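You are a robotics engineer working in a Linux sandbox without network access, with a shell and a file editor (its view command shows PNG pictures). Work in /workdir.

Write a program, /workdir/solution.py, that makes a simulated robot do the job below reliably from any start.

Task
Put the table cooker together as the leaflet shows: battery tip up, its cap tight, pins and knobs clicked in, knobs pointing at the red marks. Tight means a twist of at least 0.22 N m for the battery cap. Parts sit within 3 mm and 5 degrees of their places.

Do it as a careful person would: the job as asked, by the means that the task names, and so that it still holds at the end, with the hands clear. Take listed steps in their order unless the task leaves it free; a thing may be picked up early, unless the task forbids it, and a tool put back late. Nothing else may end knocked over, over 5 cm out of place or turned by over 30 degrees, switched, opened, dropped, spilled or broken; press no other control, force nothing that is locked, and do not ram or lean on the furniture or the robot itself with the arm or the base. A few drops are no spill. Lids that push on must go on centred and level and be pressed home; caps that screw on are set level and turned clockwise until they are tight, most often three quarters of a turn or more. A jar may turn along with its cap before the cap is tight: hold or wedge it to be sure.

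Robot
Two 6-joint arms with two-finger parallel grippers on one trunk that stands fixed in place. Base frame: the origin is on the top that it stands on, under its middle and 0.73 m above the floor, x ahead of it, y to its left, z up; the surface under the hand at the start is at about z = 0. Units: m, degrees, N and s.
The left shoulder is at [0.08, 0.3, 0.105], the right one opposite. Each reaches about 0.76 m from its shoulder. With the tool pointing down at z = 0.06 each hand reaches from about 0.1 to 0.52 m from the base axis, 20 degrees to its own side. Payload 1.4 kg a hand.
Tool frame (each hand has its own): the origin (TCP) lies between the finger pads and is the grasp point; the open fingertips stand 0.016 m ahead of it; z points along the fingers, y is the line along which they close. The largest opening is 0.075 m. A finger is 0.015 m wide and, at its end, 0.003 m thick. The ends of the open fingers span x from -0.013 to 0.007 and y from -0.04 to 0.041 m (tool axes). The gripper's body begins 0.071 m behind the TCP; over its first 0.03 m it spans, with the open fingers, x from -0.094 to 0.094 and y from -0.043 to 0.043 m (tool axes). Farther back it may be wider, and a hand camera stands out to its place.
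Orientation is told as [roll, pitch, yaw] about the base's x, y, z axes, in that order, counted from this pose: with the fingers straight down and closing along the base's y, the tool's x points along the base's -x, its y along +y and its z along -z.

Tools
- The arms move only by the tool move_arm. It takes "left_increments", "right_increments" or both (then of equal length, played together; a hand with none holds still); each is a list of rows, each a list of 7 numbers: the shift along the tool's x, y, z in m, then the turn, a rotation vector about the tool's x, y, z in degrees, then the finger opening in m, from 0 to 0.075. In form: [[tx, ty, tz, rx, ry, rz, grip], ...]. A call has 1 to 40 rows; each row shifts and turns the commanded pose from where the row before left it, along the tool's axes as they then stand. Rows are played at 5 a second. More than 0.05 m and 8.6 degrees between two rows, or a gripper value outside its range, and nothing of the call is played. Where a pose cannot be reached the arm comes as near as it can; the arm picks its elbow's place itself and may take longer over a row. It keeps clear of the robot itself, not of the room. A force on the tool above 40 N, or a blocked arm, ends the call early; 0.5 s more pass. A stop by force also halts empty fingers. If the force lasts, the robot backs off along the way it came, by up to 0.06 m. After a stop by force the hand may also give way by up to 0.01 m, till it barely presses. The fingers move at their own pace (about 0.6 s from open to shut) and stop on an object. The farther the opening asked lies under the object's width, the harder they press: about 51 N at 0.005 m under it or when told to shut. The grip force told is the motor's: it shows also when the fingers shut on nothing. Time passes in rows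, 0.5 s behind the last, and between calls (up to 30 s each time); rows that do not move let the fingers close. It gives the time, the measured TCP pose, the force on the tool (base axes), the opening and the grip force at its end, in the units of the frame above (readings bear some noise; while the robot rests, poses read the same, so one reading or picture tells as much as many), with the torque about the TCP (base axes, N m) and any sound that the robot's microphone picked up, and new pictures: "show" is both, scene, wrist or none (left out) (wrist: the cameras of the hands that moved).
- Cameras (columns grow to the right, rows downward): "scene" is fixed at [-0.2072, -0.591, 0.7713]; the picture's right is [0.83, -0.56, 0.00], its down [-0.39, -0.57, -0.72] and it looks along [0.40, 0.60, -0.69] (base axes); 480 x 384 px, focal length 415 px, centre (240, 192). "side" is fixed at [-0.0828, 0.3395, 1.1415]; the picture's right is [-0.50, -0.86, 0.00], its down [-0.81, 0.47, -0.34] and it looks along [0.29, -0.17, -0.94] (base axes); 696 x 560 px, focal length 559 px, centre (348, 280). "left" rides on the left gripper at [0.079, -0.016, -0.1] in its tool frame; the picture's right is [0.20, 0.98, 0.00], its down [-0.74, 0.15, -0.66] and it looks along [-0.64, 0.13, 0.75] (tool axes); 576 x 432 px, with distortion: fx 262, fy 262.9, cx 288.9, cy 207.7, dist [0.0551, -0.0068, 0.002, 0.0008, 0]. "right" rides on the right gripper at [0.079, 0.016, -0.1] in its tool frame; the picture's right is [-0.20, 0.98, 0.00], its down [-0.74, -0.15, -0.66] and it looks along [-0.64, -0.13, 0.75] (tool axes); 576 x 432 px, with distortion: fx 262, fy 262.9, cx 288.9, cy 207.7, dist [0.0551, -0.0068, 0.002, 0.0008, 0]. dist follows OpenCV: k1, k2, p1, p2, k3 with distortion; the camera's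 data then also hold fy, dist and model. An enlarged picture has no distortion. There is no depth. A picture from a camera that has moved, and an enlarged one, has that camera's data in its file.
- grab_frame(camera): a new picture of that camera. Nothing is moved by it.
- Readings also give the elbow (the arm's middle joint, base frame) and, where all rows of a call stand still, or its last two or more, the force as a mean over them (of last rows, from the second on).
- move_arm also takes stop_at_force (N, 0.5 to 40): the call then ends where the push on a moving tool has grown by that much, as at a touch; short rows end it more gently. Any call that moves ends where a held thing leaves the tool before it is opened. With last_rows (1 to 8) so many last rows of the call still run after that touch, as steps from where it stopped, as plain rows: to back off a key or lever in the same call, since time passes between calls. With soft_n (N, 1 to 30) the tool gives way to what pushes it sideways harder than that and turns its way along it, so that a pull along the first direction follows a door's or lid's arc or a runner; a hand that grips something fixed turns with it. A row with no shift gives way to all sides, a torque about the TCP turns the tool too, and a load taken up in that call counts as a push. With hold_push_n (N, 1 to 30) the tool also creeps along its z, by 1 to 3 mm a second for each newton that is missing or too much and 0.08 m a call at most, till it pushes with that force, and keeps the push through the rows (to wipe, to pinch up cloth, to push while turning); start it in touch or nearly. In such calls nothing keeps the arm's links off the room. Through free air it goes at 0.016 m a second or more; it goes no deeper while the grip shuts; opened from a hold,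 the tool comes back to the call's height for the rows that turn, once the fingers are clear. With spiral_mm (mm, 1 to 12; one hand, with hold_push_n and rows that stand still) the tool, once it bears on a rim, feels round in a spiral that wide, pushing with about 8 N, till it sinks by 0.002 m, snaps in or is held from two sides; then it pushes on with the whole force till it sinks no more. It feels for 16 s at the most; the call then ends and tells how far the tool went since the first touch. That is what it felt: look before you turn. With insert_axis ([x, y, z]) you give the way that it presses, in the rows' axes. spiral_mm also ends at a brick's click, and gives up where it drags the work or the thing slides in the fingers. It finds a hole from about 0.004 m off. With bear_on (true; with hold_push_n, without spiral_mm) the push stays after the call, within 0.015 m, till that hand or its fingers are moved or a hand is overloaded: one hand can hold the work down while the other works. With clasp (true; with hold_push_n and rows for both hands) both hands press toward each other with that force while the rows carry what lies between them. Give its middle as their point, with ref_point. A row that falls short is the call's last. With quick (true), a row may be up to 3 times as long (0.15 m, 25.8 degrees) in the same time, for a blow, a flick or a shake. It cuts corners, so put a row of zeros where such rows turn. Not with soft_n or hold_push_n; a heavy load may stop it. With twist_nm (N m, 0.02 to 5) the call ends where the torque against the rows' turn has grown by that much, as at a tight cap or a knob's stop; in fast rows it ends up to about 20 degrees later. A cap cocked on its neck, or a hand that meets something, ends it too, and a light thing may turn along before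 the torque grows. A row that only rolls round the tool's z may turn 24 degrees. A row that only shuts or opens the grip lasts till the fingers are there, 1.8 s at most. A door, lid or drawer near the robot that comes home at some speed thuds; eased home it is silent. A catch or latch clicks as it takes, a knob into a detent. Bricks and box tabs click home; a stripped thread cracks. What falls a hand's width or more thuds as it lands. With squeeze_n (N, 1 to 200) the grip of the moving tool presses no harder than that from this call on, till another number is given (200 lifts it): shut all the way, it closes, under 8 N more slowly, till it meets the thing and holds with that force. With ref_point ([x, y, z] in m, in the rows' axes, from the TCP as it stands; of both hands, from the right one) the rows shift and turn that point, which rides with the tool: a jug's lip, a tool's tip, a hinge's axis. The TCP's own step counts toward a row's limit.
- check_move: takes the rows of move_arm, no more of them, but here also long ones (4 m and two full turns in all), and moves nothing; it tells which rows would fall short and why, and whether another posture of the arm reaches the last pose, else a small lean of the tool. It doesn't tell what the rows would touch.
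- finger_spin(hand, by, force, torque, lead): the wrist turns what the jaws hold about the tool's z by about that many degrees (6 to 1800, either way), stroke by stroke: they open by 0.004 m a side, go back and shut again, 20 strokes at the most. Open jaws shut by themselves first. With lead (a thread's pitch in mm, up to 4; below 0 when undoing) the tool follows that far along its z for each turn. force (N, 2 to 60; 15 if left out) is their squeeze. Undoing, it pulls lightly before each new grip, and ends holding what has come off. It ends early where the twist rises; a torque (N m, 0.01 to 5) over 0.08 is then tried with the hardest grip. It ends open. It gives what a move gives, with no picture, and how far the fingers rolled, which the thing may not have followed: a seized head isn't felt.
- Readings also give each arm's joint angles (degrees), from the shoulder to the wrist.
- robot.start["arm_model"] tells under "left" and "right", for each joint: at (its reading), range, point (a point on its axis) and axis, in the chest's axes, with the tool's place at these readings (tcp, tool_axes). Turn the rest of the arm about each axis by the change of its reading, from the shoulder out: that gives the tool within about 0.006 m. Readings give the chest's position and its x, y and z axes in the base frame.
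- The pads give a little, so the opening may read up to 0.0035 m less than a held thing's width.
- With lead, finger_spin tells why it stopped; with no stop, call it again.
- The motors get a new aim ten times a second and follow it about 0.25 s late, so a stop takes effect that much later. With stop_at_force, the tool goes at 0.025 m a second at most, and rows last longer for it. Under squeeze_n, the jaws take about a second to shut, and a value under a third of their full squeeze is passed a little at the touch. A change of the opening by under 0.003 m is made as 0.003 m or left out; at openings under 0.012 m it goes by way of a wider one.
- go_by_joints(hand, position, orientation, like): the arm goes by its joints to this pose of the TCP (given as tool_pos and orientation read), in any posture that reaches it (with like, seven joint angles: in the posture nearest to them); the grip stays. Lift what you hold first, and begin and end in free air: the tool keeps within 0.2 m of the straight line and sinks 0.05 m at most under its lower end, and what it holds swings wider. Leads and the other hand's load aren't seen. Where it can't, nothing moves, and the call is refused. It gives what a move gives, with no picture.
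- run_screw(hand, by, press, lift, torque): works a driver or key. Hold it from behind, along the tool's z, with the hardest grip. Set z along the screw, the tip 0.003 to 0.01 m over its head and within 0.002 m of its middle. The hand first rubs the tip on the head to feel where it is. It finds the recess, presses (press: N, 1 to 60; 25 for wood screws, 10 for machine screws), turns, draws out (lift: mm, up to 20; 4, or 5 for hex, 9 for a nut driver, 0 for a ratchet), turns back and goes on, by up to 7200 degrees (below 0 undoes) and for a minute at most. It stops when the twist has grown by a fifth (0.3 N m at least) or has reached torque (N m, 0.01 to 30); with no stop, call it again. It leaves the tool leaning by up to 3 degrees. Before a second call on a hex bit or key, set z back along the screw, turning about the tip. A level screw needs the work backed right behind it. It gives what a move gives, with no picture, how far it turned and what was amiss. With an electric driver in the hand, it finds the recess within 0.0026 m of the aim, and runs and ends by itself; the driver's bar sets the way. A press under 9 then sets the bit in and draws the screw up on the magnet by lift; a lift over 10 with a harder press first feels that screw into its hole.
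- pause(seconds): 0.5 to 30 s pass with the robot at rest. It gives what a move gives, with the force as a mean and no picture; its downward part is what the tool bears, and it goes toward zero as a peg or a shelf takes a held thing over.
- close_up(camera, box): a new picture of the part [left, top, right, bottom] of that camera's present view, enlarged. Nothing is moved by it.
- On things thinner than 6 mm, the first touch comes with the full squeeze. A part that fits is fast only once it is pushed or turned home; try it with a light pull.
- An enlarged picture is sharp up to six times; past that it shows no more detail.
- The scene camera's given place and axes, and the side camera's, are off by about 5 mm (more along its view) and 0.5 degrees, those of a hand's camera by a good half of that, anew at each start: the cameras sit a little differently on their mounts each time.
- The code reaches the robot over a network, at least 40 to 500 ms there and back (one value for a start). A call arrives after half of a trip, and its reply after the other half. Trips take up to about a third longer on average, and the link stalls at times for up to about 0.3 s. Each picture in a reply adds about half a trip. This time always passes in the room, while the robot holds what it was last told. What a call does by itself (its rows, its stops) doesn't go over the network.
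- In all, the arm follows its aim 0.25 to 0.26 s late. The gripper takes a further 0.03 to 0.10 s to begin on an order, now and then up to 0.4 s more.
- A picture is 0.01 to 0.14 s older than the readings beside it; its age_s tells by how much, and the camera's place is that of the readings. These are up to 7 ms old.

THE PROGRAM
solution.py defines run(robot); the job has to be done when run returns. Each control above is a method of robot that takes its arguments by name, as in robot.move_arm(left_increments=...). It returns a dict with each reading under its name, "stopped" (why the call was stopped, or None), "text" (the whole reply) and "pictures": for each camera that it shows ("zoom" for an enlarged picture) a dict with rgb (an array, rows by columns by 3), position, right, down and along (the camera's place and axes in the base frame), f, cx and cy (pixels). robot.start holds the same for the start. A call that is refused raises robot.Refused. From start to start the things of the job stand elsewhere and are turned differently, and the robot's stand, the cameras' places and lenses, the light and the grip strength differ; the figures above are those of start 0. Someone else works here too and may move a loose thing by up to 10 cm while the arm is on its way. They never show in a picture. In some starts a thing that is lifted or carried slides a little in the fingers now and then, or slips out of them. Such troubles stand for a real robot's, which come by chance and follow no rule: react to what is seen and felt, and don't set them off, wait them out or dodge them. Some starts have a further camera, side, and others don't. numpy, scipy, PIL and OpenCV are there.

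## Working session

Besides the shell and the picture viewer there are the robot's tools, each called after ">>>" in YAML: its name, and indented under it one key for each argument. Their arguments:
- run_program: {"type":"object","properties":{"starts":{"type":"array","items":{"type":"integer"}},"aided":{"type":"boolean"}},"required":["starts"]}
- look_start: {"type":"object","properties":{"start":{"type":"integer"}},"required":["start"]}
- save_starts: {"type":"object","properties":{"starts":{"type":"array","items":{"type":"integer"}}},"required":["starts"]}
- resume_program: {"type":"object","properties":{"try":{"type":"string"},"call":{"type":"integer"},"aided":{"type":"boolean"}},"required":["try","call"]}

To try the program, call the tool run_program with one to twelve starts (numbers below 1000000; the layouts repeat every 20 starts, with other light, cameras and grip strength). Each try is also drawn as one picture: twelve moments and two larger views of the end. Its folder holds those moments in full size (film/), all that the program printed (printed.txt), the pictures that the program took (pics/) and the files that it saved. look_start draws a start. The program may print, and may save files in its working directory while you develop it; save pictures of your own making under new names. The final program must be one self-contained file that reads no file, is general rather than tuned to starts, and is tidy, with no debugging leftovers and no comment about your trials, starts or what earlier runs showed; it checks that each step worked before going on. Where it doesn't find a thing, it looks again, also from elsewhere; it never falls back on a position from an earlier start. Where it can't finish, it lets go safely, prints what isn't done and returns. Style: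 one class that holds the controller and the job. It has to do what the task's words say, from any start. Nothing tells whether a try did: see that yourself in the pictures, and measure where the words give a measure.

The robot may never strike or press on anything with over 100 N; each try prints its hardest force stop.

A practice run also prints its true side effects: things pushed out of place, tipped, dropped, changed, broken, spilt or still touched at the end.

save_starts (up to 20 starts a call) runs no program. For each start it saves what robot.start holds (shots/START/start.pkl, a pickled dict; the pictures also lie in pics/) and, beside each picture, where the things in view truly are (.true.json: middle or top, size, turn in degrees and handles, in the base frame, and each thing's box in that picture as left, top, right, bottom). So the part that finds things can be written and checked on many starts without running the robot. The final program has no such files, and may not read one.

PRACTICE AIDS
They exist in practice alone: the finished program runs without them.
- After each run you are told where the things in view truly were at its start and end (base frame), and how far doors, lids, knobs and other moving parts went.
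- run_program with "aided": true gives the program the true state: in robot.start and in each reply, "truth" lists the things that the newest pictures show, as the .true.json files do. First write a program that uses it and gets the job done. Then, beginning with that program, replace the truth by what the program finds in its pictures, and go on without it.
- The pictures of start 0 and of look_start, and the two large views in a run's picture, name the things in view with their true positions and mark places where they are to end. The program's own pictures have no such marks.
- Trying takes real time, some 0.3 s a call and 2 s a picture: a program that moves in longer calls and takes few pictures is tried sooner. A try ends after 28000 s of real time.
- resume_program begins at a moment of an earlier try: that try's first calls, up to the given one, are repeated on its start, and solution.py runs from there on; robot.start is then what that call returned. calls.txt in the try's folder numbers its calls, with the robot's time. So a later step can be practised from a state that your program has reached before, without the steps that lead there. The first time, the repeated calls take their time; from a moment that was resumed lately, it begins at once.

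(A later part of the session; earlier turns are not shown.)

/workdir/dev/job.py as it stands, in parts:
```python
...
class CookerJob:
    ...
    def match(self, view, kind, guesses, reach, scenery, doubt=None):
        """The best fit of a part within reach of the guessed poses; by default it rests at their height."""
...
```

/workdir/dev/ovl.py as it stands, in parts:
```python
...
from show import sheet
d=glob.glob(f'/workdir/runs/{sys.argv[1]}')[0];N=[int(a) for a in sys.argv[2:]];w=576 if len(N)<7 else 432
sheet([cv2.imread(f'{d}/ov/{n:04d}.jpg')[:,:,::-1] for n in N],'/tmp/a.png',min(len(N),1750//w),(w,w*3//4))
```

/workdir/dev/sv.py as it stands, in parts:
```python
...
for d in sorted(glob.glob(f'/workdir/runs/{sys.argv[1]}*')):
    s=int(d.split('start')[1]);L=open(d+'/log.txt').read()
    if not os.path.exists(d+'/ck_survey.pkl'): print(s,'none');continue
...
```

>>> run_program:
  starts: [41,43,47,50]

```text
start 41: the program ran to its end; ended at 2491 s after 807 calls; force stops 3, the hardest at 51 N; side effects: ck rest0 is still touched; picture: runs/016_start41/film.png
truly, at the start (base frame, m): table cooker middle [0.266, 0.21, 0.044], turned -92.0 degrees; drip pan middle [0.164, -0.033, 0.009], turned -86.0 degrees; burner head middle [0.241, 0.495, 0.01], turned -163.0 degrees; inner flame crown middle [0.389, -0.142, 0.011], turned 165.0 degrees; brass flame ring middle [0.185, 0.61, 0.006], turned -105.0 degrees; flame ring cover middle [0.342, 0.564, 0.006], turned -47.0 degrees; crown cover middle [0.446, -0.279, 0.007], turned -109.0 degrees; wind guard middle [0.38, -0.034, 0.011], turned -93.0 degrees; pot rest middle [0.333, 0.405, 0.032], turned -90.0 degrees; pot rest middle [0.295, 0.405, 0.032], turned -90.0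 degrees; pot rest middle [0.257, 0.405, 0.032], turned -90.0 degrees; pot rest middle [0.219, 0.406, 0.032], turned -90.0 degrees; battery middle [0.493, -0.212, 0.031], turned 4.0 degrees; knob collar middle [-0.014, -0.162, 0.004], turned 131.0 degrees; knob collar middle [0.275, -0.276, 0.004], turned -8.0 degrees; spark plug middle [0.022, 0.543, 0.006], turned -145.0 degrees
truly, at the end (base frame, m): table cooker middle [0.267, 0.21, 0.044], turned -92.0 degrees; drip pan middle [0.258, 0.253, 0.065], turned -68.0 degrees; burner head middle [0.257, 0.252, 0.071], turned -156.0 degrees; inner flame crown middle [0.257, 0.253, 0.088], turned 75.0 degrees; brass flame ring middle [0.227, 0.465, 0.006], turned -105.0 degrees; flame ring cover middle [0.257, 0.253, 0.087], turned -34.0 degrees; crown cover middle [0.257, 0.253, 0.1], turned 121.0 degrees; wind guard middle [0.258, 0.253, 0.069], turned 178.0 degrees; pot rest middle [0.341, 0.412, 0.048], turned -90.0 degrees; pot rest middle [0.297, 0.406, 0.032], turned -89.0 degrees; pot rest middle [0.259, 0.405, 0.032], turned -89.0 degrees; pot rest middle [0.221, 0.404, 0.032], turned -89.0 degrees; battery middle [0.493, -0.212, 0.031], turned 4.0 degrees; knob collar middle [-0.014, -0.162, 0.004], turned 131.0 degrees; knob collar middle [0.275, -0.276, 0.004], turned -8.0 degrees; spark plug middle [0.031, 0.53, 0.006], turned -56.0 degrees
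put
    self.insert(arm, move.put)
    ~~~~~~~~~~~^^^^^^^^^^^^^^^
  File "/workdir/dev/debug.py", line 59, in g
    try: r=f(*a,**k)
           ~^^^^^^^^
  File "/workdir/dev/job.py", line 1788, in insert
    raise RuntimeError(f'the {kind} does not go in')
RuntimeError: the pot rest does not go in

not done: ['copper pin', 'white pin', 'ring cover', 'pot rest', 'pot rest', 'pot rest', 'pot rest', 'battery', 'cap', 'collar', 'collar', 'black knob', 'red knob']

start 43: the program ran to its end; ended at 1058 s after 396 calls; force stops 0; side effects: ck sensor is still touched; picture: runs/016_start43/film.png
truly, at the start (base frame, m): table cooker middle [0.298, 0.128, 0.044], turned -86.0 degrees; drip pan middle [0.283, -0.125, 0.009], turned -90.0 degrees; burner head middle [0.231, 0.508, 0.01], turned 12.0 degrees; inner flame crown middle [0.495, -0.252, 0.011], turned 33.0 degrees; brass flame ring middle [0.334, 0.463, 0.006], turned -117.0 degrees; flame ring cover middle [0.181, 0.362, 0.006], turned 130.0 degrees; crown cover middle [0.161, -0.277, 0.007], turned 14.0 degrees; wind guard middle [0.492, -0.119, 0.011], turned -94.0 degrees; pot rest middle [0.466, 0.352, 0.032], turned -89.0 degrees; pot rest middle [0.428, 0.351, 0.032], turned -89.0 degrees; pot rest middle [0.39, 0.35, 0.032], turned -89.0 degrees; pot rest middle [0.352, 0.349, 0.032], turned -89.0 degrees; battery middle [0.463, -0.323, 0.031], turned -53.0 degrees; knob collar middle [0.151, -0.065, 0.004], turned 161.0 degrees; knob collar middle [0.055, -0.149, 0.004], turned -41.0 degrees; spark plug middle [0.562, 0.518, 0.006], turned -152.0 degrees
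truly, at the end (base frame, m): table cooker middle [0.298, 0.128, 0.044], turned -86.0 degrees; drip pan middle [0.284, 0.17, 0.065], turned -47.0 degrees; burner head middle [0.231, 0.508, 0.01], turned 12.0 degrees; inner flame crown middle [0.495, -0.252, 0.011], turned 33.0 degrees; brass flame ring middle [0.334, 0.463, 0.006], turned -117.0 degrees; flame ring cover middle [0.181, 0.362, 0.006], turned 130.0 degrees; crown cover middle [0.161, -0.277, 0.007], turned 14.0 degrees; wind guard middle [0.492, -0.119, 0.011], turned -94.0 degrees; pot rest middle [0.466, 0.352, 0.032], turned -89.0 degrees; pot rest middle [0.428, 0.351, 0.032], turned -89.0 degrees; pot rest middle [0.39, 0.35, 0.032], turned -89.0 degrees; pot rest middle [0.352, 0.349, 0.032], turned -89.0 degrees; battery middle [0.463, -0.323, 0.031], turned -53.0 degrees; knob collar middle [0.151, -0.065, 0.004], turned 161.0 degrees; knob collar middle [0.055, -0.149, 0.004], turned -41.0 degrees; spark plug middle [0.562, 0.518, 0.006], turned -152.0 degrees
ply = getattr(self.robot, control)(**arguments)
           ~~~~~~~~~~~~^^
Refused: row 4 steps farther than a row can; nothing moved

not done: ['copper pin', 'white pin', 'burner head', 'flame ring', 'crown', 'ring cover', 'crown cover', 'wind guard', 'pot rest', 'pot rest', 'pot rest', 'pot rest', 'battery', 'cap', 'collar', 'collar', 'black knob', 'red knob']

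start 47: the program ran to its end; ended at 3359 s after 1297 calls; force stops 0; side effects: ck rest0 is still touched; picture: runs/016_start47/film.png
truly, at the start (base frame, m): table cooker middle [0.319, 0.16, 0.044], turned -91.0 degrees; drip pan middle [0.267, -0.079, 0.009], turned -89.0 degrees; burner head middle [0.314, 0.46, 0.01], turned 78.0 degrees; inner flame crown middle [0.129, -0.096, 0.011], turned 148.0 degrees; brass flame ring middle [0.404, 0.442, 0.006], turned -174.0 degrees; crown cover middle [0.426, -0.192, 0.007], turned 8.0 degrees; wind guard middle [0.542, -0.095, 0.011], turned -79.0 degrees; pot rest middle [0.432, 0.354, 0.032], turned -93.0 degrees; pot rest middle [0.394, 0.356, 0.032], turned -93.0 degrees; pot rest middle [0.356, 0.357, 0.032], turned -93.0 degrees; pot rest middle [0.318, 0.359, 0.032], turned -93.0 degrees; battery middle [0.426, -0.303, 0.031], turned -58.0 degrees; knob collar middle [0.203, -0.234, 0.004], turned -4.0 degrees; knob collar middle [0.274, -0.346, 0.004], turned -14.0 degrees; spark plug middle [0.425, 0.52, 0.006], turned 103.0 degrees; battery cap middle [0.347, -0.211, 0.009], turned 88.0 degrees
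truly, at the end (base frame, m): table cooker middle [0.32, 0.16, 0.044], turned -91.0 degrees; drip pan middle [0.31, 0.202, 0.065], turned -70.0 degrees; burner head middle [0.31, 0.203, 0.071], turned 75.0 degrees; inner flame crown middle [0.31, 0.203, 0.088], turned -62.0 degrees; brass flame ring middle [0.31, 0.204, 0.083], turned -177.0 degrees; flame ring cover middle [0.31, 0.204, 0.09], turned 151.0 degrees; crown cover middle [0.426, -0.192, 0.007], turned 8.0 degrees; wind guard middle [0.309, 0.2, 0.069], turned 0.0 degrees; pot rest middle [0.357, 0.357, 0.048], turned -91.0 degrees; pot rest middle [0.345, 0.236, 0.092], turned -135.0 degrees; pot rest middle [0.345, 0.164, 0.092], turned 134.0 degrees; pot rest middle [0.273, 0.164, 0.092], turned 44.0 degrees; battery middle [0.426, -0.303, 0.031], turned -58.0 degrees; knob collar middle [0.203, -0.234, 0.004], turned -4.0 degrees; knob collar middle [0.274, -0.346, 0.004], turned -14.0 degrees; spark plug middle [0.218, -0.159, 0.006], turned 130.0 degrees
put
    self.insert(arm, move.put)
    ~~~~~~~~~~~^^^^^^^^^^^^^^^
  File "/workdir/dev/debug.py", line 59, in g
    try: r=f(*a,**k)
           ~^^^^^^^^
  File "/workdir/dev/job.py", line 1788, in insert
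    raise RuntimeError(f'the {kind} does not go in')
RuntimeError: the pot rest does not go in

not done: ['copper pin', 'white pin', 'ring cover', 'crown cover', 'pot rest', 'pot rest', 'battery', 'cap', 'collar', 'collar', 'black knob', 'red knob']

start 50: the program ran to its end; ended at 796 s after 313 calls; force stops 0; side effects: none; picture: runs/016_start50/film.png
truly, at the start (base frame, m): table cooker middle [0.348, 0.128, 0.044], turned -84.0 degrees; drip pan middle [0.283, -0.125, 0.009], turned -90.0 degrees; burner head middle [0.288, 0.438, 0.01], turned -180.0 degrees; inner flame crown middle [0.641, -0.186, 0.011], turned -132.0 degrees; brass flame ring middle [0.386, 0.473, 0.006], turned -91.0 degrees; flame ring cover middle [0.526, 0.493, 0.006], turned 71.0 degrees; crown cover middle [0.504, -0.255, 0.007], turned -71.0 degrees; wind guard middle [0.473, -0.125, 0.011], turned -104.0 degrees; pot rest middle [0.453, 0.329, 0.032], turned -90.0 degrees; pot rest middle [0.415, 0.329, 0.032], turned -90.0 degrees; pot rest middle [0.377, 0.329, 0.032], turned -90.0 degrees; pot rest middle [0.339, 0.329, 0.032], turned -90.0 degrees; battery middle [0.246, -0.37, 0.031], turned 2.0 degrees; knob collar middle [0.117, -0.057, 0.004], turned -26.0 degrees; knob collar middle [0.62, -0.258, 0.004], turned -171.0 degrees; spark plug middle [0.286, 0.524, 0.006], turned 120.0 degrees
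truly, at the end (base frame, m): table cooker middle [0.348, 0.128, 0.044], turned -84.0 degrees; drip pan middle [0.331, 0.169, 0.065], turned -117.0 degrees; burner head middle [0.333, 0.169, 0.071], turned 175.0 degrees; inner flame crown middle [0.641, -0.186, 0.011], turned -132.0 degrees; brass flame ring middle [0.333, 0.168, 0.083], turned -77.0 degrees; flame ring cover middle [0.526, 0.493, 0.006], turned 71.0 degrees; crown cover middle [0.504, -0.255, 0.007], turned -71.0 degrees; wind guard middle [0.428, -0.151, 0.011], turned -104.0 degrees; pot rest middle [0.453, 0.329, 0.032], turned -90.0 degrees; pot rest middle [0.415, 0.329, 0.032], turned -90.0 degrees; pot rest middle [0.377, 0.329, 0.032], turned -90.0 degrees; pot rest middle [0.339, 0.329, 0.032], turned -90.0 degrees; battery middle [0.246, -0.37, 0.031], turned 2.0 degrees; knob collar middle [0.117, -0.057, 0.004], turned -26.0 degrees; knob collar middle [0.62, -0.258, 0.004], turned -171.0 degrees; spark plug middle [0.343, -0.09, 0.006], turned 69.0 degrees
ply = getattr(self.robot, control)(**arguments)
           ~~~~~~~~~~~~^^
Refused: row 3 steps farther than a row can; nothing moved

not done: ['copper pin', 'white pin', 'crown', 'ring cover', 'crown cover', 'wind guard', 'pot rest', 'pot rest', 'pot rest', 'pot rest', 'battery', 'cap', 'collar', 'collar', 'black knob', 'red knob']
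```

```bash
cd /workdir/dev; cat > lg.py <<'EOF'
import sys,glob,re
"""lg.py RUN [first last] [-v]: compact log"""
d=glob.glob(f'/workdir/runs/{sys.argv[1]}')[0];A=[a for a in sys.argv[2:] if a[0]!='-'];a,b=(int(A[0]),int(A[1])) if A else (0,9999);v='-v' in sys.argv
last=''
for l in open(d+'/log.txt'):
    m=re.match(r'\s*(\d+) \s*(.*)',l)
    if not m or not a<=int(m[1])<=b: continue
    t=re.sub(r' +',' ',m[2]).replace('[ ','[');t=re.sub(r' cpu [\d.]+$','',t)
    if v:
        if re.match('FOUND|> sight|EASE|CAL|CHECK|> (adv|pick|put|feed|insert|check|press|feel|set_d)|< (adv|put|fit_p|feed)',t): continue
        t=re.sub(r' sag .*','',t)
    else:
        if not re.match('PLAN|< check_seat|! |STOPPED|TEXT|EXTRA|< pick False|< feel|> search|< sight_part None',t): continue
        if t.startswith('!') and t.split(':',1)[1]==last: continue
        if t.startswith('!'): last=t.split(':',1)[1]
        else: last=''
        t=re.sub(r' \[.*-> .*','',t) if t.startswith('PLAN') else t.replace('< check_seat rec(error=','chk ').replace('RuntimeError','')
    print(m[1],t[:200],end='\n' if v else ' | ')
print()
EOF
for s in 41 43 47 50; do python lg.py 016_start$s; done
```

```text
3 EXTRA {'taken': ''} | 3 TEXT ['taken'] | 4 EXTRA {'taken': ''} | 6 EXTRA {'taken': ''} | 9 EXTRA {'taken': ''} | 13 EXTRA {'taken': ''} | 17 EXTRA {'taken': ''} | 20 EXTRA {'taken': ''} | 23 EXTRA {'taken': ''} | 27 EXTRA {'taken': ''} | 31 EXTRA {'taken': ''} | 35 EXTRA {'taken': ''} | 39 EXTRA {'taken': ''} | 42 EXTRA {'taken': ''} | 46 EXTRA {'taken': ''} | 47 > search arr(200, 304) list19  | 50 EXTRA {'taken': ''} | 61 EXTRA {'taken': ''} | 66 EXTRA {'taken': ''} | 73 EXTRA {'taken': ''} | 77 EXTRA {'taken': ''} | 82 EXTRA {'taken': ''} | 87 EXTRA {'taken': ''} | 90 EXTRA {'taken': ''} | 92 EXTRA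 {'taken': ''} | 95 EXTRA {'taken': ''} | 98 EXTRA {'taken': ''} | 99 PLAN drip pan right final=True c0.4 t27 | 135 chk [-0.88 -1.95 -0.82 -0.1 0.11 0. ],merit=0.6978) | 135 PLAN copper pin left final=False c4.3 t90 | 158 PLAN copper pin left final=True c4.3 t-45 | 188 < feel_round 0.007318 | 200 TEXT ['clock: 614.0', "left joints allow a turn about the tool's z of: [90.0, -10.0]"] | 204 < feel_round 0.006903 | 222 < feel_round 0.007099 | 224 ! insert: ('the copper pin does not go in') | 237 PLAN copper pin left final=True c4.3 t-45 | 267 < feel_round 0.006381 | 285 < feel_round 0.006672 | 303 < feel_round 0.007293 | 305 ! insert: ('the copper pin does not go in') | 310 EXTRA {'left hand out of reach, approached as far as the arm can': "row 4 (row 4: the arm would meet the robot's body; short by 0.003 m and 1.0 degrees)"} | 312 EXTRA {'left hand out of reach, approached as far as the arm can': "row 2 (row 2: the arm would meet the robot's body; short by 0.004 m and 1.0 degrees)"} | 313 EXTRA {'left hand out of reach, approached as far as the arm can': "row 2 (row 2: the arm would meet the robot's body; short by 0.01 m and 2.0 degrees)"} | 316 PLAN copper pin left final=True c4.3 t-45 | 319 EXTRA {'left hand out of reach, approached as far as the arm can': "row 2 (row 2: the arm would meet the robot's body; short by 0.005 m and 1.0 degrees)"} | 320 EXTRA {'left hand out of reach, approached as far as the arm can': "row 2 (row 2: the arm would meet the robot's body; short by 0.015 m and 2.0 degrees)"} | 321 EXTRA {'left hand out of reach, approached as far as the arm can': "row 2 (row 2: the arm would meet the robot's body; short by 0.018 m and 3.0 degrees)"} | 323 EXTRA {'left hand out of reach, approached as far as the arm can': "row 2 (row 2: the arm would meet the robot's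 body; short by 0.009 m and 2.0 degrees)"} | 323 < pick False | 323 PLAN copper pin left final=True c4.3 t-45 | 327 STOPPED stopped in row 6 (left hand): the force on the tool passed its limit at 51 N (the readings are from after the stop); the commanded pose is now the measured one | 327 EXTRA {'stops so far': '1, the hardest at 51 N'} | 327 ! pick: ('the left arm was stopped: stopped in row 6 (left hand): the force on the tool passed its limit at 51 N (the readings are from after the stop); the commanded pose is now the measured one') | 328 EXTRA {'stops so far': '1, the hardest at 51 N'} | 329 EXTRA {'left hand out of reach, approached as far as the arm can': "row 2 (row 2: the arm would meet the robot's body; short by 0.01 m and 2.0 degrees)", 'stops so far': '1, the hardest at 51 N'} | 329 PLAN white pin left final=False c4.0 t-105 | 330 EXTRA {'left hand out of reach, approached as far as the arm can': "row 2 (row 2: the arm would meet the robot's body; short by 0.004 m and 3.0 degrees)", 'stops so far': '1, the hardest at 51 N'} | 331 EXTRA {'stops so far': '1, the hardest at 51 N'} | 332 < pick False | 332 > search arr(200, 304) (white pin)  | 333 STOPPED stopped in row 9 (left hand): the force on the tool passed its limit at 50 N (the readings are from after the stop); the commanded pose is now the measured one | 333 EXTRA {'stops so far': '2, the hardest at 51 N'} | 333 ! search: ('the left arm was stopped: stopped in row 9 (left hand): the force on the tool passed its limit at 50 N (the readings are from after the stop); the commanded pose is now the measured one') | 334 EXTRA {'stops so far': '2, the hardest at 51 N'} | 335 EXTRA {'stops so far': '2, the hardest at 51 N'} | 335 > search arr(200, 304) (white pin)  | 336 EXTRA {'stops so far': '2, the hardest at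 51 N'} | 337 EXTRA {'taken': ''} | 338 PLAN white pin left final=False c4.0 t-105 | 339 EXTRA {'stops so far': '2, the hardest at 51 N'} | 340 EXTRA {'stops so far': '2, the hardest at 51 N'} | 342 EXTRA {'stops so far': '2, the hardest at 51 N'} | 343 STOPPED stopped in row 6 (left hand): the force on the tool passed its limit at 40 N (the readings are from after the stop); the commanded pose is now the measured one | 343 EXTRA {'stops so far': '3, the hardest at 51 N'} | 343 ! pick: ('the left arm was stopped: stopped in row 6 (left hand): the force on the tool passed its limit at 40 N (the readings are from after the stop); the commanded pose is now the measured one') | 344 EXTRA {'stops so far': '3, the hardest at 51 N'} | 345 EXTRA {'stops so far': '3, the hardest at 51 N'} | 345 PLAN white pin left final=False c4.0 t-105 | 346 EXTRA {'stops so far': '3, the hardest at 51 N'} | 348 EXTRA {'stops so far': '3, the hardest at 51 N'} | 349 EXTRA {'stops so far': '3, the hardest at 51 N'} | 350 EXTRA {'stops so far': '3, the hardest at 51 N'} | 352 EXTRA {'stops so far': '3, the hardest at 51 N'} | 352 < pick False | 352 PLAN white pin left final=False c4.0 t-105 | 353 EXTRA {'stops so far': '3, the hardest at 51 N'} | 354 < pick False | 354 PLAN burner head left final=True c0.4 t10 | 355 EXTRA {'stops so far': '3, the hardest at 51 N'} | 356 EXTRA {'stops so far': '3, the hardest at 51 N'} | 358 EXTRA {'stops so far': '3, the hardest at 51 N'} | 359 EXTRA {'stops so far': '3, the hardest at 51 N'} | 360 EXTRA {'stops so far': '3, the hardest at 51 N'} | 362 EXTRA {'stops so far': '3, the hardest at 51 N'} | 362 < pick False | 362 PLAN burner head left final=True c0.4 t10 | 363 EXTRA {'stops so far': '3, the hardest at 51 N'} | 365 EXTRA {'stops so far': '3, the hardest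 at 51 N'} | 366 EXTRA {'stops so far': '3, the hardest at 51 N'} | 368 EXTRA {'stops so far': '3, the hardest at 51 N'} | 369 EXTRA {'stops so far': '3, the hardest at 51 N'} | 370 EXTRA {'stops so far': '3, the hardest at 51 N'} | 371 EXTRA {'stops so far': '3, the hardest at 51 N'} | 373 EXTRA {'stops so far': '3, the hardest at 51 N'} | 376 EXTRA {'stops so far': '3, the hardest at 51 N'} | 379 EXTRA {'stops so far': '3, the hardest at 51 N'} | 380 EXTRA {'stops so far': '3, the hardest at 51 N'} | 381 EXTRA {'stops so far': '3, the hardest at 51 N'} | 382 EXTRA {'stops so far': '3, the hardest at 51 N'} | 383 EXTRA {'stops so far': '3, the hardest at 51 N'} | 384 EXTRA {'stops so far': '3, the hardest at 51 N'} | 385 EXTRA {'stops so far': '3, the hardest at 51 N'} | 386 EXTRA {'stops so far': '3, the hardest at 51 N'} | 387 EXTRA {'stops so far': '3, the hardest at 51 N'} | 389 chk [-0.29 -0.1 -0.35 0.08 0.07 0. ],merit=0.8195) | 389 PLAN flame ring left final=True c2.5 t-20 | 390 EXTRA {'stops so far': '3, the hardest at 51 N'} | 392 EXTRA {'stops so far': '3, the hardest at 51 N'} | 393 EXTRA {'stops so far': '3, the hardest at 51 N'} | 394 EXTRA {'stops so far': '3, the hardest at 51 N'} | 396 EXTRA {'stops so far': '3, the hardest at 51 N'} | 397 EXTRA {'stops so far': '3, the hardest at 51 N'} | 398 EXTRA {'stops so far': '3, the hardest at 51 N'} | 399 EXTRA {'stops so far': '3, the hardest at 51 N'} | 401 EXTRA {'stops so far': '3, the hardest at 51 N'} | 404 EXTRA {'stops so far': '3, the hardest at 51 N'} | 405 EXTRA {'stops so far': '3, the hardest at 51 N'} | 408 EXTRA {'stops so far': '3, the hardest at 51 N'} | 409 EXTRA {'stops so far': '3, the hardest at 51 N'} | 410 EXTRA {'stops so far': '3, the hardest at 51 N'} | 411 EXTRA {'stops so far': '3, the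 hardest at 51 N'} | 412 EXTRA {'stops so far': '3, the hardest at 51 N'} | 413 EXTRA {'stops so far': '3, the hardest at 51 N'} | 414 EXTRA {'stops so far': '3, the hardest at 51 N'} | 416 chk [-0.83 0.5 1.61 0.15 0.25 -0. ],merit=0.7784) | 416 PLAN crown right final=False c1.5 t0 | 417 EXTRA {'stops so far': '3, the hardest at 51 N'} | 418 EXTRA {'stops so far': '3, the hardest at 51 N'} | 420 EXTRA {'stops so far': '3, the hardest at 51 N'} | 421 EXTRA {'stops so far': '3, the hardest at 51 N'} | 422 EXTRA {'stops so far': '3, the hardest at 51 N'} | 424 EXTRA {'stops so far': '3, the hardest at 51 N'} | 424 < pick False | 424 PLAN crown right final=False c1.5 t0 | 425 EXTRA {'stops so far': '3, the hardest at 51 N'} | 427 EXTRA {'stops so far': '3, the hardest at 51 N'} | 428 EXTRA {'stops so far': '3, the hardest at 51 N'} | 430 EXTRA {'stops so far': '3, the hardest at 51 N'} | 431 EXTRA {'stops so far': '3, the hardest at 51 N'} | 432 EXTRA {'stops so far': '3, the hardest at 51 N'} | 434 EXTRA {'stops so far': '3, the hardest at 51 N'} | 436 EXTRA {'stops so far': '3, the hardest at 51 N'} | 437 EXTRA {'stops so far': '3, the hardest at 51 N'} | 438 EXTRA {'stops so far': '3, the hardest at 51 N'} | 439 EXTRA {'stops so far': '3, the hardest at 51 N'} | 440 EXTRA {'stops so far': '3, the hardest at 51 N'} | 441 EXTRA {'stops so far': '3, the hardest at 51 N'} | 442 EXTRA {'stops so far': '3, the hardest at 51 N'} | 443 EXTRA {'stops so far': '3, the hardest at 51 N'} | 443 PLAN crown left final=True c1.5 t10 | 444 EXTRA {'stops so far': '3, the hardest at 51 N'} | 445 EXTRA {'stops so far': '3, the hardest at 51 N'} | 447 EXTRA {'stops so far': '3, the hardest at 51 N'} | 448 EXTRA {'stops so far': '3, the hardest at 51 N'} | 449 EXTRA {'stops so far': '3, the hardest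 at 51 N'} | 451 EXTRA {'stops so far': '3, the hardest at 51 N'} | 452 EXTRA {'stops so far': '3, the hardest at 51 N'} | 453 EXTRA {'stops so far': '3, the hardest at 51 N'} | 454 EXTRA {'stops so far': '3, the hardest at 51 N'} | 456 EXTRA {'stops so far': '3, the hardest at 51 N'} | 459 EXTRA {'stops so far': '3, the hardest at 51 N'} | 460 EXTRA {'stops so far': '3, the hardest at 51 N'} | 463 EXTRA {'stops so far': '3, the hardest at 51 N'} | 464 EXTRA {'stops so far': '3, the hardest at 51 N'} | 465 EXTRA {'stops so far': '3, the hardest at 51 N'} | 466 EXTRA {'stops so far': '3, the hardest at 51 N'} | 467 EXTRA {'stops so far': '3, the hardest at 51 N'} | 468 EXTRA {'stops so far': '3, the hardest at 51 N'} | 470 chk [0.12 0.17 0.07 0.28 -0.58 0. ],merit=0.5255) | 470 PLAN ring cover left final=True c0.4 t10 | 471 EXTRA {'stops so far': '3, the hardest at 51 N'} | 473 EXTRA {'stops so far': '3, the hardest at 51 N'} | 474 EXTRA {'stops so far': '3, the hardest at 51 N'} | 475 EXTRA {'stops so far': '3, the hardest at 51 N'} | 477 EXTRA {'stops so far': '3, the hardest at 51 N'} | 477 < pick False | 477 > search arr(200, 304) (ring cover)  | 478 EXTRA {'stops so far': '3, the hardest at 51 N'} | 479 EXTRA {'taken': ''} | 480 EXTRA {'stops so far': '3, the hardest at 51 N'} | 481 EXTRA {'taken': ''} | 482 EXTRA {'stops so far': '3, the hardest at 51 N'} | 483 EXTRA {'stops so far': '3, the hardest at 51 N'} | 484 EXTRA {'taken': ''} | 485 EXTRA {'stops so far': '3, the hardest at 51 N'} | 486 EXTRA {'stops so far': '3, the hardest at 51 N'} | 487 EXTRA {'taken': ''} | 488 EXTRA {'stops so far': '3, the hardest at 51 N'} | 489 EXTRA {'stops so far': '3, the hardest at 51 N'} | 490 EXTRA {'taken': ''} | 491 EXTRA {'stops so far': '3, the hardest at 51 N'} | 492 EXTRA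 {'stops so far': '3, the hardest at 51 N'} | 493 EXTRA {'taken': ''} | 494 EXTRA {'stops so far': '3, the hardest at 51 N'} | 495 EXTRA {'taken': ''} | 496 EXTRA {'stops so far': '3, the hardest at 51 N'} | 497 EXTRA {'taken': ''} | 499 EXTRA {'stops so far': '3, the hardest at 51 N'} | 500 EXTRA {'taken': ''} | 503 EXTRA {'stops so far': '3, the hardest at 51 N'} | 504 EXTRA {'taken': ''} | 505 EXTRA {'stops so far': '3, the hardest at 51 N'} | 506 EXTRA {'stops so far': '3, the hardest at 51 N'} | 507 EXTRA {'taken': ''} | 508 EXTRA {'stops so far': '3, the hardest at 51 N'} | 509 EXTRA {'stops so far': '3, the hardest at 51 N'} | 510 EXTRA {'taken': ''} | 511 EXTRA {'stops so far': '3, the hardest at 51 N'} | 512 EXTRA {'taken': ''} | 513 EXTRA {'stops so far': '3, the hardest at 51 N'} | 514 EXTRA {'taken': ''} | 515 EXTRA {'stops so far': '3, the hardest at 51 N'} | 516 EXTRA {'stops so far': '3, the hardest at 51 N'} | 517 EXTRA {'taken': ''} | 518 EXTRA {'stops so far': '3, the hardest at 51 N'} | 519 EXTRA {'taken': ''} | 520 EXTRA {'stops so far': '3, the hardest at 51 N'} | 521 EXTRA {'taken': ''} | 524 EXTRA {'stops so far': '3, the hardest at 51 N'} | 525 EXTRA {'stops so far': '3, the hardest at 51 N'} | 526 EXTRA {'taken': ''} | 527 EXTRA {'stops so far': '3, the hardest at 51 N'} | 528 EXTRA {'taken': ''} | 529 EXTRA {'stops so far': '3, the hardest at 51 N'} | 530 EXTRA {'stops so far': '3, the hardest at 51 N'} | 531 EXTRA {'taken': ''} | 533 EXTRA {'stops so far': '3, the hardest at 51 N'} | 534 EXTRA {'taken': ''} | 537 EXTRA {'stops so far': '3, the hardest at 51 N'} | 538 EXTRA {'taken': ''} | 539 EXTRA {'stops so far': '3, the hardest at 51 N'} | 540 EXTRA {'stops so far': '3, the hardest at 51 N'} | 541 EXTRA {'taken': ''} | 543 EXTRA {'stops so far':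 '3, the hardest at 51 N'} | 544 EXTRA {'stops so far': '3, the hardest at 51 N'} | 545 EXTRA {'taken': ''} | 546 EXTRA {'stops so far': '3, the hardest at 51 N'} | 547 EXTRA {'stops so far': '3, the hardest at 51 N'} | 548 EXTRA {'taken': ''} | 549 EXTRA {'stops so far': '3, the hardest at 51 N'} | 550 EXTRA {'taken': ''} | 551 EXTRA {'stops so far': '3, the hardest at 51 N'} | 552 EXTRA {'taken': ''} | 553 EXTRA {'stops so far': '3, the hardest at 51 N'} | 554 EXTRA {'taken': ''} | 555 EXTRA {'stops so far': '3, the hardest at 51 N'} | 556 EXTRA {'taken': ''} | 557 EXTRA {'stops so far': '3, the hardest at 51 N'} | 558 EXTRA {'taken': ''} | 559 EXTRA {'stops so far': '3, the hardest at 51 N'} | 560 EXTRA {'heard': 'thud', 'stops so far': '3, the hardest at 51 N'} | 560 TEXT ['clock: 1764.5', "left joints allow a turn about the tool's z of: [220.0, -20.0]", 'heard: thud', 'stops so far: 3, the hardest at 51 N'] | 561 EXTRA {'taken': ''} | 563 EXTRA {'stops so far': '3, the hardest at 51 N'} | 564 EXTRA {'stops so far': '3, the hardest at 51 N'} | 565 EXTRA {'taken': ''} | 568 EXTRA {'stops so far': '3, the hardest at 51 N'} | 569 EXTRA {'stops so far': '3, the hardest at 51 N'} | 570 EXTRA {'taken': ''} | 571 EXTRA {'stops so far': '3, the hardest at 51 N'} | 572 EXTRA {'stops so far': '3, the hardest at 51 N'} | 573 EXTRA {'taken': ''} | 574 PLAN ring cover left final=True c0.7 t10 | 575 EXTRA {'stops so far': '3, the hardest at 51 N'} | 577 EXTRA {'stops so far': '3, the hardest at 51 N'} | 578 EXTRA {'stops so far': '3, the hardest at 51 N'} | 579 EXTRA {'stops so far': '3, the hardest at 51 N'} | 581 EXTRA {'stops so far': '3, the hardest at 51 N'} | 581 < pick False | 581 PLAN ring cover left final=True c0.5 t10 | 582 EXTRA {'stops so far': '3, the hardest at 51 N'}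 | 584 EXTRA {'stops so far': '3, the hardest at 51 N'} | 585 EXTRA {'stops so far': '3, the hardest at 51 N'} | 586 EXTRA {'stops so far': '3, the hardest at 51 N'} | 588 EXTRA {'stops so far': '3, the hardest at 51 N'} | 588 < pick False | 588 PLAN ring cover left final=True c0.5 t10 | 589 EXTRA {'stops so far': '3, the hardest at 51 N'} | 591 EXTRA {'stops so far': '3, the hardest at 51 N'} | 592 EXTRA {'stops so far': '3, the hardest at 51 N'} | 594 EXTRA {'stops so far': '3, the hardest at 51 N'} | 595 EXTRA {'stops so far': '3, the hardest at 51 N'} | 596 EXTRA {'stops so far': '3, the hardest at 51 N'} | 597 EXTRA {'stops so far': '3, the hardest at 51 N'} | 599 EXTRA {'stops so far': '3, the hardest at 51 N'} | 602 EXTRA {'stops so far': '3, the hardest at 51 N'} | 605 EXTRA {'stops so far': '3, the hardest at 51 N'} | 606 EXTRA {'stops so far': '3, the hardest at 51 N'} | 607 EXTRA {'stops so far': '3, the hardest at 51 N'} | 608 EXTRA {'stops so far': '3, the hardest at 51 N'} | 609 EXTRA {'stops so far': '3, the hardest at 51 N'} | 610 EXTRA {'stops so far': '3, the hardest at 51 N'} | 611 EXTRA {'stops so far': '3, the hardest at 51 N'} | 612 EXTRA {'stops so far': '3, the hardest at 51 N'} | 614 chk [-0.23 0.14 -2.7 0.61 -3.69 -0. ],merit=0.5822) | 614 PLAN ring cover left final=True c0.2 t10 | 615 EXTRA {'stops so far': '3, the hardest at 51 N'} | 616 < pick False | 616 PLAN crown cover right final=False c0.5 t0 | 617 EXTRA {'stops so far': '3, the hardest at 51 N'} | 618 EXTRA {'stops so far': '3, the hardest at 51 N'} | 620 EXTRA {'stops so far': '3, the hardest at 51 N'} | 621 EXTRA {'stops so far': '3, the hardest at 51 N'} | 622 EXTRA {'stops so far': '3, the hardest at 51 N'} | 624 EXTRA {'stops so far': '3, the hardest at 51 N'} | 625 EXTRA {'stops so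 far': '3, the hardest at 51 N'} | 626 EXTRA {'stops so far': '3, the hardest at 51 N'} | 627 EXTRA {'stops so far': '3, the hardest at 51 N'} | 629 EXTRA {'stops so far': '3, the hardest at 51 N'} | 631 EXTRA {'stops so far': '3, the hardest at 51 N'} | 632 EXTRA {'stops so far': '3, the hardest at 51 N'} | 633 EXTRA {'stops so far': '3, the hardest at 51 N'} | 634 EXTRA {'stops so far': '3, the hardest at 51 N'} | 635 EXTRA {'stops so far': '3, the hardest at 51 N'} | 636 EXTRA {'stops so far': '3, the hardest at 51 N'} | 637 EXTRA {'stops so far': '3, the hardest at 51 N'} | 638 EXTRA {'stops so far': '3, the hardest at 51 N'} | 638 PLAN crown cover left final=True c0.5 t10 | 639 EXTRA {'stops so far': '3, the hardest at 51 N'} | 640 EXTRA {'stops so far': '3, the hardest at 51 N'} | 642 EXTRA {'stops so far': '3, the hardest at 51 N'} | 643 EXTRA {'stops so far': '3, the hardest at 51 N'} | 644 EXTRA {'stops so far': '3, the hardest at 51 N'} | 646 EXTRA {'stops so far': '3, the hardest at 51 N'} | 647 EXTRA {'stops so far': '3, the hardest at 51 N'} | 648 EXTRA {'stops so far': '3, the hardest at 51 N'} | 649 EXTRA {'stops so far': '3, the hardest at 51 N'} | 651 EXTRA {'stops so far': '3, the hardest at 51 N'} | 654 EXTRA {'stops so far': '3, the hardest at 51 N'} | 655 EXTRA {'stops so far': '3, the hardest at 51 N'} | 658 EXTRA {'stops so far': '3, the hardest at 51 N'} | 659 EXTRA {'stops so far': '3, the hardest at 51 N'} | 660 EXTRA {'stops so far': '3, the hardest at 51 N'} | 661 EXTRA {'stops so far': '3, the hardest at 51 N'} | 662 EXTRA {'stops so far': '3, the hardest at 51 N'} | 663 EXTRA {'stops so far': '3, the hardest at 51 N'} | 665 chk [0.21 0.37 0.27 0.22 -0.17 -0. ],merit=0.8138) | 665 PLAN wind guard left final=True c1.3 t10 | 666 EXTRA {'stops so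 far': '3, the hardest at 51 N'} | 668 EXTRA {'stops so far': '3, the hardest at 51 N'} | 669 EXTRA {'stops so far': '3, the hardest at 51 N'} | 671 EXTRA {'stops so far': '3, the hardest at 51 N'} | 672 EXTRA {'stops so far': '3, the hardest at 51 N'} | 673 EXTRA {'stops so far': '3, the hardest at 51 N'} | 674 EXTRA {'stops so far': '3, the hardest at 51 N'} | 676 EXTRA {'stops so far': '3, the hardest at 51 N'} | 679 EXTRA {'stops so far': '3, the hardest at 51 N'} | 680 EXTRA {'stops so far': '3, the hardest at 51 N'} | 681 EXTRA {'stops so far': '3, the hardest at 51 N'} | 684 EXTRA {'stops so far': '3, the hardest at 51 N'} | 685 EXTRA {'stops so far': '3, the hardest at 51 N'} | 686 EXTRA {'stops so far': '3, the hardest at 51 N'} | 687 EXTRA {'stops so far': '3, the hardest at 51 N'} | 688 EXTRA {'stops so far': '3, the hardest at 51 N'} | 689 EXTRA {'stops so far': '3, the hardest at 51 N'} | 690 EXTRA {'stops so far': '3, the hardest at 51 N'} | 691 EXTRA {'stops so far': '3, the hardest at 51 N'} | 693 chk [-0.67 0.52 -0.59 0.54 -0.55 0.14],merit=0.7619) | 693 PLAN pot rest left final=True c1.6 t0 | 694 EXTRA {'stops so far': '3, the hardest at 51 N'} | 696 EXTRA {'stops so far': '3, the hardest at 51 N'} | 697 EXTRA {'stops so far': '3, the hardest at 51 N'} | 698 EXTRA {'stops so far': '3, the hardest at 51 N'} | 700 EXTRA {'stops so far': '3, the hardest at 51 N'} | 701 EXTRA {'stops so far': '3, the hardest at 51 N'} | 702 EXTRA {'stops so far': '3, the hardest at 51 N'} | 704 EXTRA {'stops so far': '3, the hardest at 51 N'} | 707 EXTRA {'stops so far': '3, the hardest at 51 N'} | 710 EXTRA {'stops so far': '3, the hardest at 51 N'} | 711 EXTRA {'stops so far': '3, the hardest at 51 N'} | 712 EXTRA {'stops so far': '3, the hardest at 51 N'} | 713 EXTRA {'stops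 so far': '3, the hardest at 51 N'} | 714 EXTRA {'stops so far': '3, the hardest at 51 N'} | 715 EXTRA {'stops so far': '3, the hardest at 51 N'} | 716 EXTRA {'stops so far': '3, the hardest at 51 N'} | 717 EXTRA {'stops so far': '3, the hardest at 51 N'} | 718 EXTRA {'stops so far': '3, the hardest at 51 N'} | 719 EXTRA {'stops so far': '3, the hardest at 51 N'} | 719 < feel_round 0.01844 | 720 EXTRA {'stops so far': '3, the hardest at 51 N'} | 721 EXTRA {'stops so far': '3, the hardest at 51 N'} | 724 EXTRA {'stops so far': '3, the hardest at 51 N'} | 727 EXTRA {'stops so far': '3, the hardest at 51 N'} | 728 EXTRA {'stops so far': '3, the hardest at 51 N'} | 729 EXTRA {'stops so far': '3, the hardest at 51 N'} | 730 EXTRA {'stops so far': '3, the hardest at 51 N'} | 731 EXTRA {'stops so far': '3, the hardest at 51 N'} | 732 EXTRA {'stops so far': '3, the hardest at 51 N'} | 733 EXTRA {'stops so far': '3, the hardest at 51 N'} | 734 EXTRA {'stops so far': '3, the hardest at 51 N'} | 734 < feel_round 0.01854 | 735 EXTRA {'stops so far': '3, the hardest at 51 N'} | 736 EXTRA {'stops so far': '3, the hardest at 51 N'} | 739 EXTRA {'stops so far': '3, the hardest at 51 N'} | 740 EXTRA {'stops so far': '3, the hardest at 51 N'} | 743 EXTRA {'stops so far': '3, the hardest at 51 N'} | 744 EXTRA {'stops so far': '3, the hardest at 51 N'} | 745 EXTRA {'stops so far': '3, the hardest at 51 N'} | 746 EXTRA {'stops so far': '3, the hardest at 51 N'} | 747 EXTRA {'stops so far': '3, the hardest at 51 N'} | 748 EXTRA {'stops so far': '3, the hardest at 51 N'} | 749 EXTRA {'stops so far': '3, the hardest at 51 N'} | 750 EXTRA {'stops so far': '3, the hardest at 51 N'} | 751 EXTRA {'stops so far': '3, the hardest at 51 N'} | 751 < feel_round 0.01871 | 752 EXTRA {'stops so far': '3, the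 hardest at 51 N'} | 753 EXTRA {'stops so far': '3, the hardest at 51 N'} | 753 ! insert: ('the pot rest does not go in') | 754 EXTRA {'stops so far': '3, the hardest at 51 N'} | 755 EXTRA {'stops so far': '3, the hardest at 51 N'} | 756 EXTRA {'stops so far': '3, the hardest at 51 N'} | 759 EXTRA {'stops so far': '3, the hardest at 51 N'} | 762 EXTRA {'stops so far': '3, the hardest at 51 N'} | 763 EXTRA {'stops so far': '3, the hardest at 51 N'} | 764 EXTRA {'stops so far': '3, the hardest at 51 N'} | 765 EXTRA {'stops so far': '3, the hardest at 51 N'} | 766 EXTRA {'stops so far': '3, the hardest at 51 N'} | 767 EXTRA {'stops so far': '3, the hardest at 51 N'} | 768 EXTRA {'stops so far': '3, the hardest at 51 N'} | 769 EXTRA {'stops so far': '3, the hardest at 51 N'} | 770 EXTRA {'stops so far': '3, the hardest at 51 N'} | 771 EXTRA {'stops so far': '3, the hardest at 51 N'} | 772 EXTRA {'stops so far': '3, the hardest at 51 N'} | 772 < feel_round 0.01281 | 773 EXTRA {'stops so far': '3, the hardest at 51 N'} | 774 EXTRA {'stops so far': '3, the hardest at 51 N'} | 777 EXTRA {'stops so far': '3, the hardest at 51 N'} | 780 EXTRA {'stops so far': '3, the hardest at 51 N'} | 781 EXTRA {'stops so far': '3, the hardest at 51 N'} | 782 EXTRA {'stops so far': '3, the hardest at 51 N'} | 783 EXTRA {'stops so far': '3, the hardest at 51 N'} | 784 EXTRA {'stops so far': '3, the hardest at 51 N'} | 785 EXTRA {'stops so far': '3, the hardest at 51 N'} | 786 EXTRA {'stops so far': '3, the hardest at 51 N'} | 787 EXTRA {'stops so far': '3, the hardest at 51 N'} | 787 < feel_round 0.01319 | 788 EXTRA {'stops so far': '3, the hardest at 51 N'} | 789 EXTRA {'stops so far': '3, the hardest at 51 N'} | 790 EXTRA {'stops so far': '3, the hardest at 51 N'} | 793 EXTRA {'stops so far': '3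, the hardest at 51 N'} | 796 EXTRA {'stops so far': '3, the hardest at 51 N'} | 797 EXTRA {'stops so far': '3, the hardest at 51 N'} | 798 EXTRA {'stops so far': '3, the hardest at 51 N'} | 799 EXTRA {'stops so far': '3, the hardest at 51 N'} | 800 EXTRA {'stops so far': '3, the hardest at 51 N'} | 801 EXTRA {'stops so far': '3, the hardest at 51 N'} | 802 EXTRA {'stops so far': '3, the hardest at 51 N'} | 803 EXTRA {'stops so far': '3, the hardest at 51 N'} | 804 EXTRA {'stops so far': '3, the hardest at 51 N'} | 805 EXTRA {'stops so far': '3, the hardest at 51 N'} | 805 < feel_round 0.0225 | 806 EXTRA {'stops so far': '3, the hardest at 51 N'} | 807 EXTRA {'stops so far': '3, the hardest at 51 N'} | 807 ! insert: ('the pot rest does not go in') | 
< truncated lines 3-4 >
...304 chk [0.09 0.28 -0.41 0.4 -0.22 0. ],merit=0.838) | 304 PLAN ring cover left final=True c1.6 t-20 | 332 chk [-1.42 0.85 3.06 4.91 0.31 -0.01],merit=0.5653) | 332 PLAN ring cover left final=True c0.2 t10 | 334 < pick False | 334 PLAN ring cover left final=True c0.2 t10 | 336 < pick False | 336 PLAN ring cover left final=True c0.2 t10 | 338 < pick False | 338 PLAN ring cover left final=True c0.2 t10 | 340 < pick False | 340 PLAN crown cover NONE | 340 PLAN wind guard right final=False c1.4 t-10 | 348 < pick False | 348 PLAN wind guard right final=False c1.4 t-10 | 365 PLAN wind guard left final=True c1.2 t10 | 397 chk [-0.37 -0.9 -0. 0.12 -0.14 -0.18],merit=0.7265) | 397 PLAN pot rest left final=True c1.0 t10 | 424 chk [-3.56 0.17 0.22 -0.1 -0.26 0.42],merit=0.7506) | 424 PLAN pot rest left final=True c1.1 t10 | 454 < feel_round 0.02789 | 475 < feel_round 0.0278 | 496 < feel_round 0.02855 | 498 ! insert: ('the pot rest does not go in') | 519 chk [3.24 3.92 1.48 -0.48 -1.88 -0.19],merit=0.6401) | 519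 PLAN pot rest left final=True c1.1 t-10 | 527 < pick False | 527 PLAN pot rest left final=True c1.1 t-10 | 558 < feel_round 0.02485 | 579 < feel_round 0.02385 | 600 < feel_round 0.02036 | 602 ! insert: ('the pot rest does not go in') | 628 chk [3.61 3.5 -8.11 -0.2 0.57 -0.58],merit=0.7598) | 628 PLAN pot rest left final=True c1.1 t10 | 660 < feel_round 0.0252 | 681 < feel_round 0.02557 | 702 < feel_round 0.02627 | 705 ! insert: ('the pot rest does not go in') | 731 chk [2.13 2.62 1.26 -0.19 -0.06 0.12],merit=0.6526) | 731 PLAN pot rest left final=True c0.2 t10 | 760 chk [-0.84 0.72 1.07 -0.04 0.25 -0.33],merit=0.8519) | 760 PLAN pot rest left final=True c0.4 t20 | 788 chk [0.36 0.31 0.86 -0.65 -0.9 -0.07],merit=0.7258) | 788 PLAN pot rest left final=True c0.7 t10 | 814 < feel_round 0.01787 | 828 < feel_round 0.01828 | 842 < feel_round 0.01778 | 844 ! insert: ('the pot rest does not go in') | 863 < feel_round 0.01742 | 881 chk [2.54 3.94 0.91 -0.51 0.1 -0.05],merit=0.6438) | 881 PLAN pot rest left final=True c0.3 t10 | 906 < feel_round 0.01781 | 921 < feel_round 0.01819 | 936 < feel_round 0.01816 | 938 ! insert: ('the pot rest does not go in') | 956 < feel_round 0.01196 | 964 chk [2.77 3.87 0.53 -0.45 -0.19 -0.19],merit=0.6098) | 964 PLAN pot rest left final=True c0.3 t10 | 991 < feel_round 0.01809 | 1009 < feel_round 0.01773 | 1027 < feel_round 0.01772 | 1029 ! insert: ('the pot rest does not go in') | 1051 chk [1.43 3.31 1.02 -0.81 0.76 0.99],merit=0.6359) | 1051 PLAN pot rest left final=True c0.3 t10 | 1078 < feel_round 0.01761 | 1097 < feel_round 0.01777 | 1119 < feel_round 0.01806 | 1121 ! insert: ('the pot rest does not go in') | 1143 < feel_round 0.01775 | 1151 chk [1.68 4.57 1.94 -0.61 1.35 0.6 ],merit=0.6531) | 1151 PLAN pot rest left final=True c0.3 t10 | 1182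 < feel_round 0.01765 | 1204 < feel_round 0.01765 | 1226 < feel_round 0.01742 | 1228 ! insert: ('the pot rest does not go in') | 1251 < feel_round 0.01548 | 1273 < feel_round 0.0162 | 1295 < feel_round 0.01618 | 1297 ! insert: ('the pot rest does not go in') | 
3 EXTRA {'taken': ''} | 3 TEXT ['taken'] | 4 EXTRA {'taken': ''} | 6 EXTRA {'taken': ''} | 9 EXTRA {'taken': ''} | 13 EXTRA {'taken': ''} | 16 EXTRA {'taken': ''} | 20 EXTRA {'taken': ''} | 23 EXTRA {'taken': ''} | 27 EXTRA {'taken': ''} | 30 EXTRA {'taken': ''} | 34 EXTRA {'taken': ''} | 38 EXTRA {'taken': ''} | 41 EXTRA {'taken': ''} | 45 EXTRA {'taken': ''} | 46 > search arr(200, 304) list19  | 48 EXTRA {'taken': ''} | 59 EXTRA {'taken': ''} | 70 EXTRA {'taken': ''} | 77 EXTRA {'taken': ''} | 82 EXTRA {'taken': ''} | 89 EXTRA {'taken': ''} | 91 EXTRA {'taken': ''} | 93 EXTRA {'taken': ''} | 96 EXTRA {'taken': ''} | 102 EXTRA {'taken': ''} | 104 EXTRA {'taken': ''} | 108 EXTRA {'taken': ''} | 111 EXTRA {'taken': ''} | 113 EXTRA {'taken': ''} | 116 EXTRA {'taken': ''} | 119 EXTRA {'taken': ''} | 120 PLAN drip pan right final=True c0.3 t27 | 132 ! insert: ('the drip pan is not in the hand as it should be') | 144 PLAN drip pan right final=True c0.3 t27 | 151 < pick False | 151 PLAN drip pan right final=True c0.3 t27 | 187 chk [0.39 -1.07 -0.91 -0.01 0.02 0. ],merit=0.6204) | 187 PLAN copper pin NONE | 187 PLAN white pin left final=False c7.9 t-50 | 200 TEXT ['clock: 513.4', "left joints allow a turn about the tool's z of: [160.0, -80.0]"] | 209 PLAN white pin left final=True c4.0 t-45 | 215 < pick False | 215 > search arr(200, 304) (white pin)  | 217 EXTRA {'taken': ''} | 218 PLAN white pin left final=True c4.0 t-45 | 226 < pick False | 226 > search arr(200, 304) (white pin)  | 228 EXTRA {'taken': ''} | 229 PLAN white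 pin left final=True c4.0 t-45 | 236 < pick False | 236 > search arr(200, 304) (white pin)  | 238 EXTRA {'taken': ''} | 239 PLAN white pin left final=True c4.0 t-45 | 245 < pick False | 245 PLAN burner head left final=True c0.4 t10 | 272 chk [0.02 -0.51 -0.24 -0.02 0.18 0. ],merit=0.4521) | 272 PLAN flame ring left final=True c0.2 t10 | 302 < feel_round 0.001605 | 308 chk [-0.48 -0.9 0.89 0.03 -0.08 -0. ],merit=0.8089) | 308 PLAN crown right final=True c7.6 t40 | 312 ! pick: Refused('row 3 steps farther than a row can; nothing moved') | 
```

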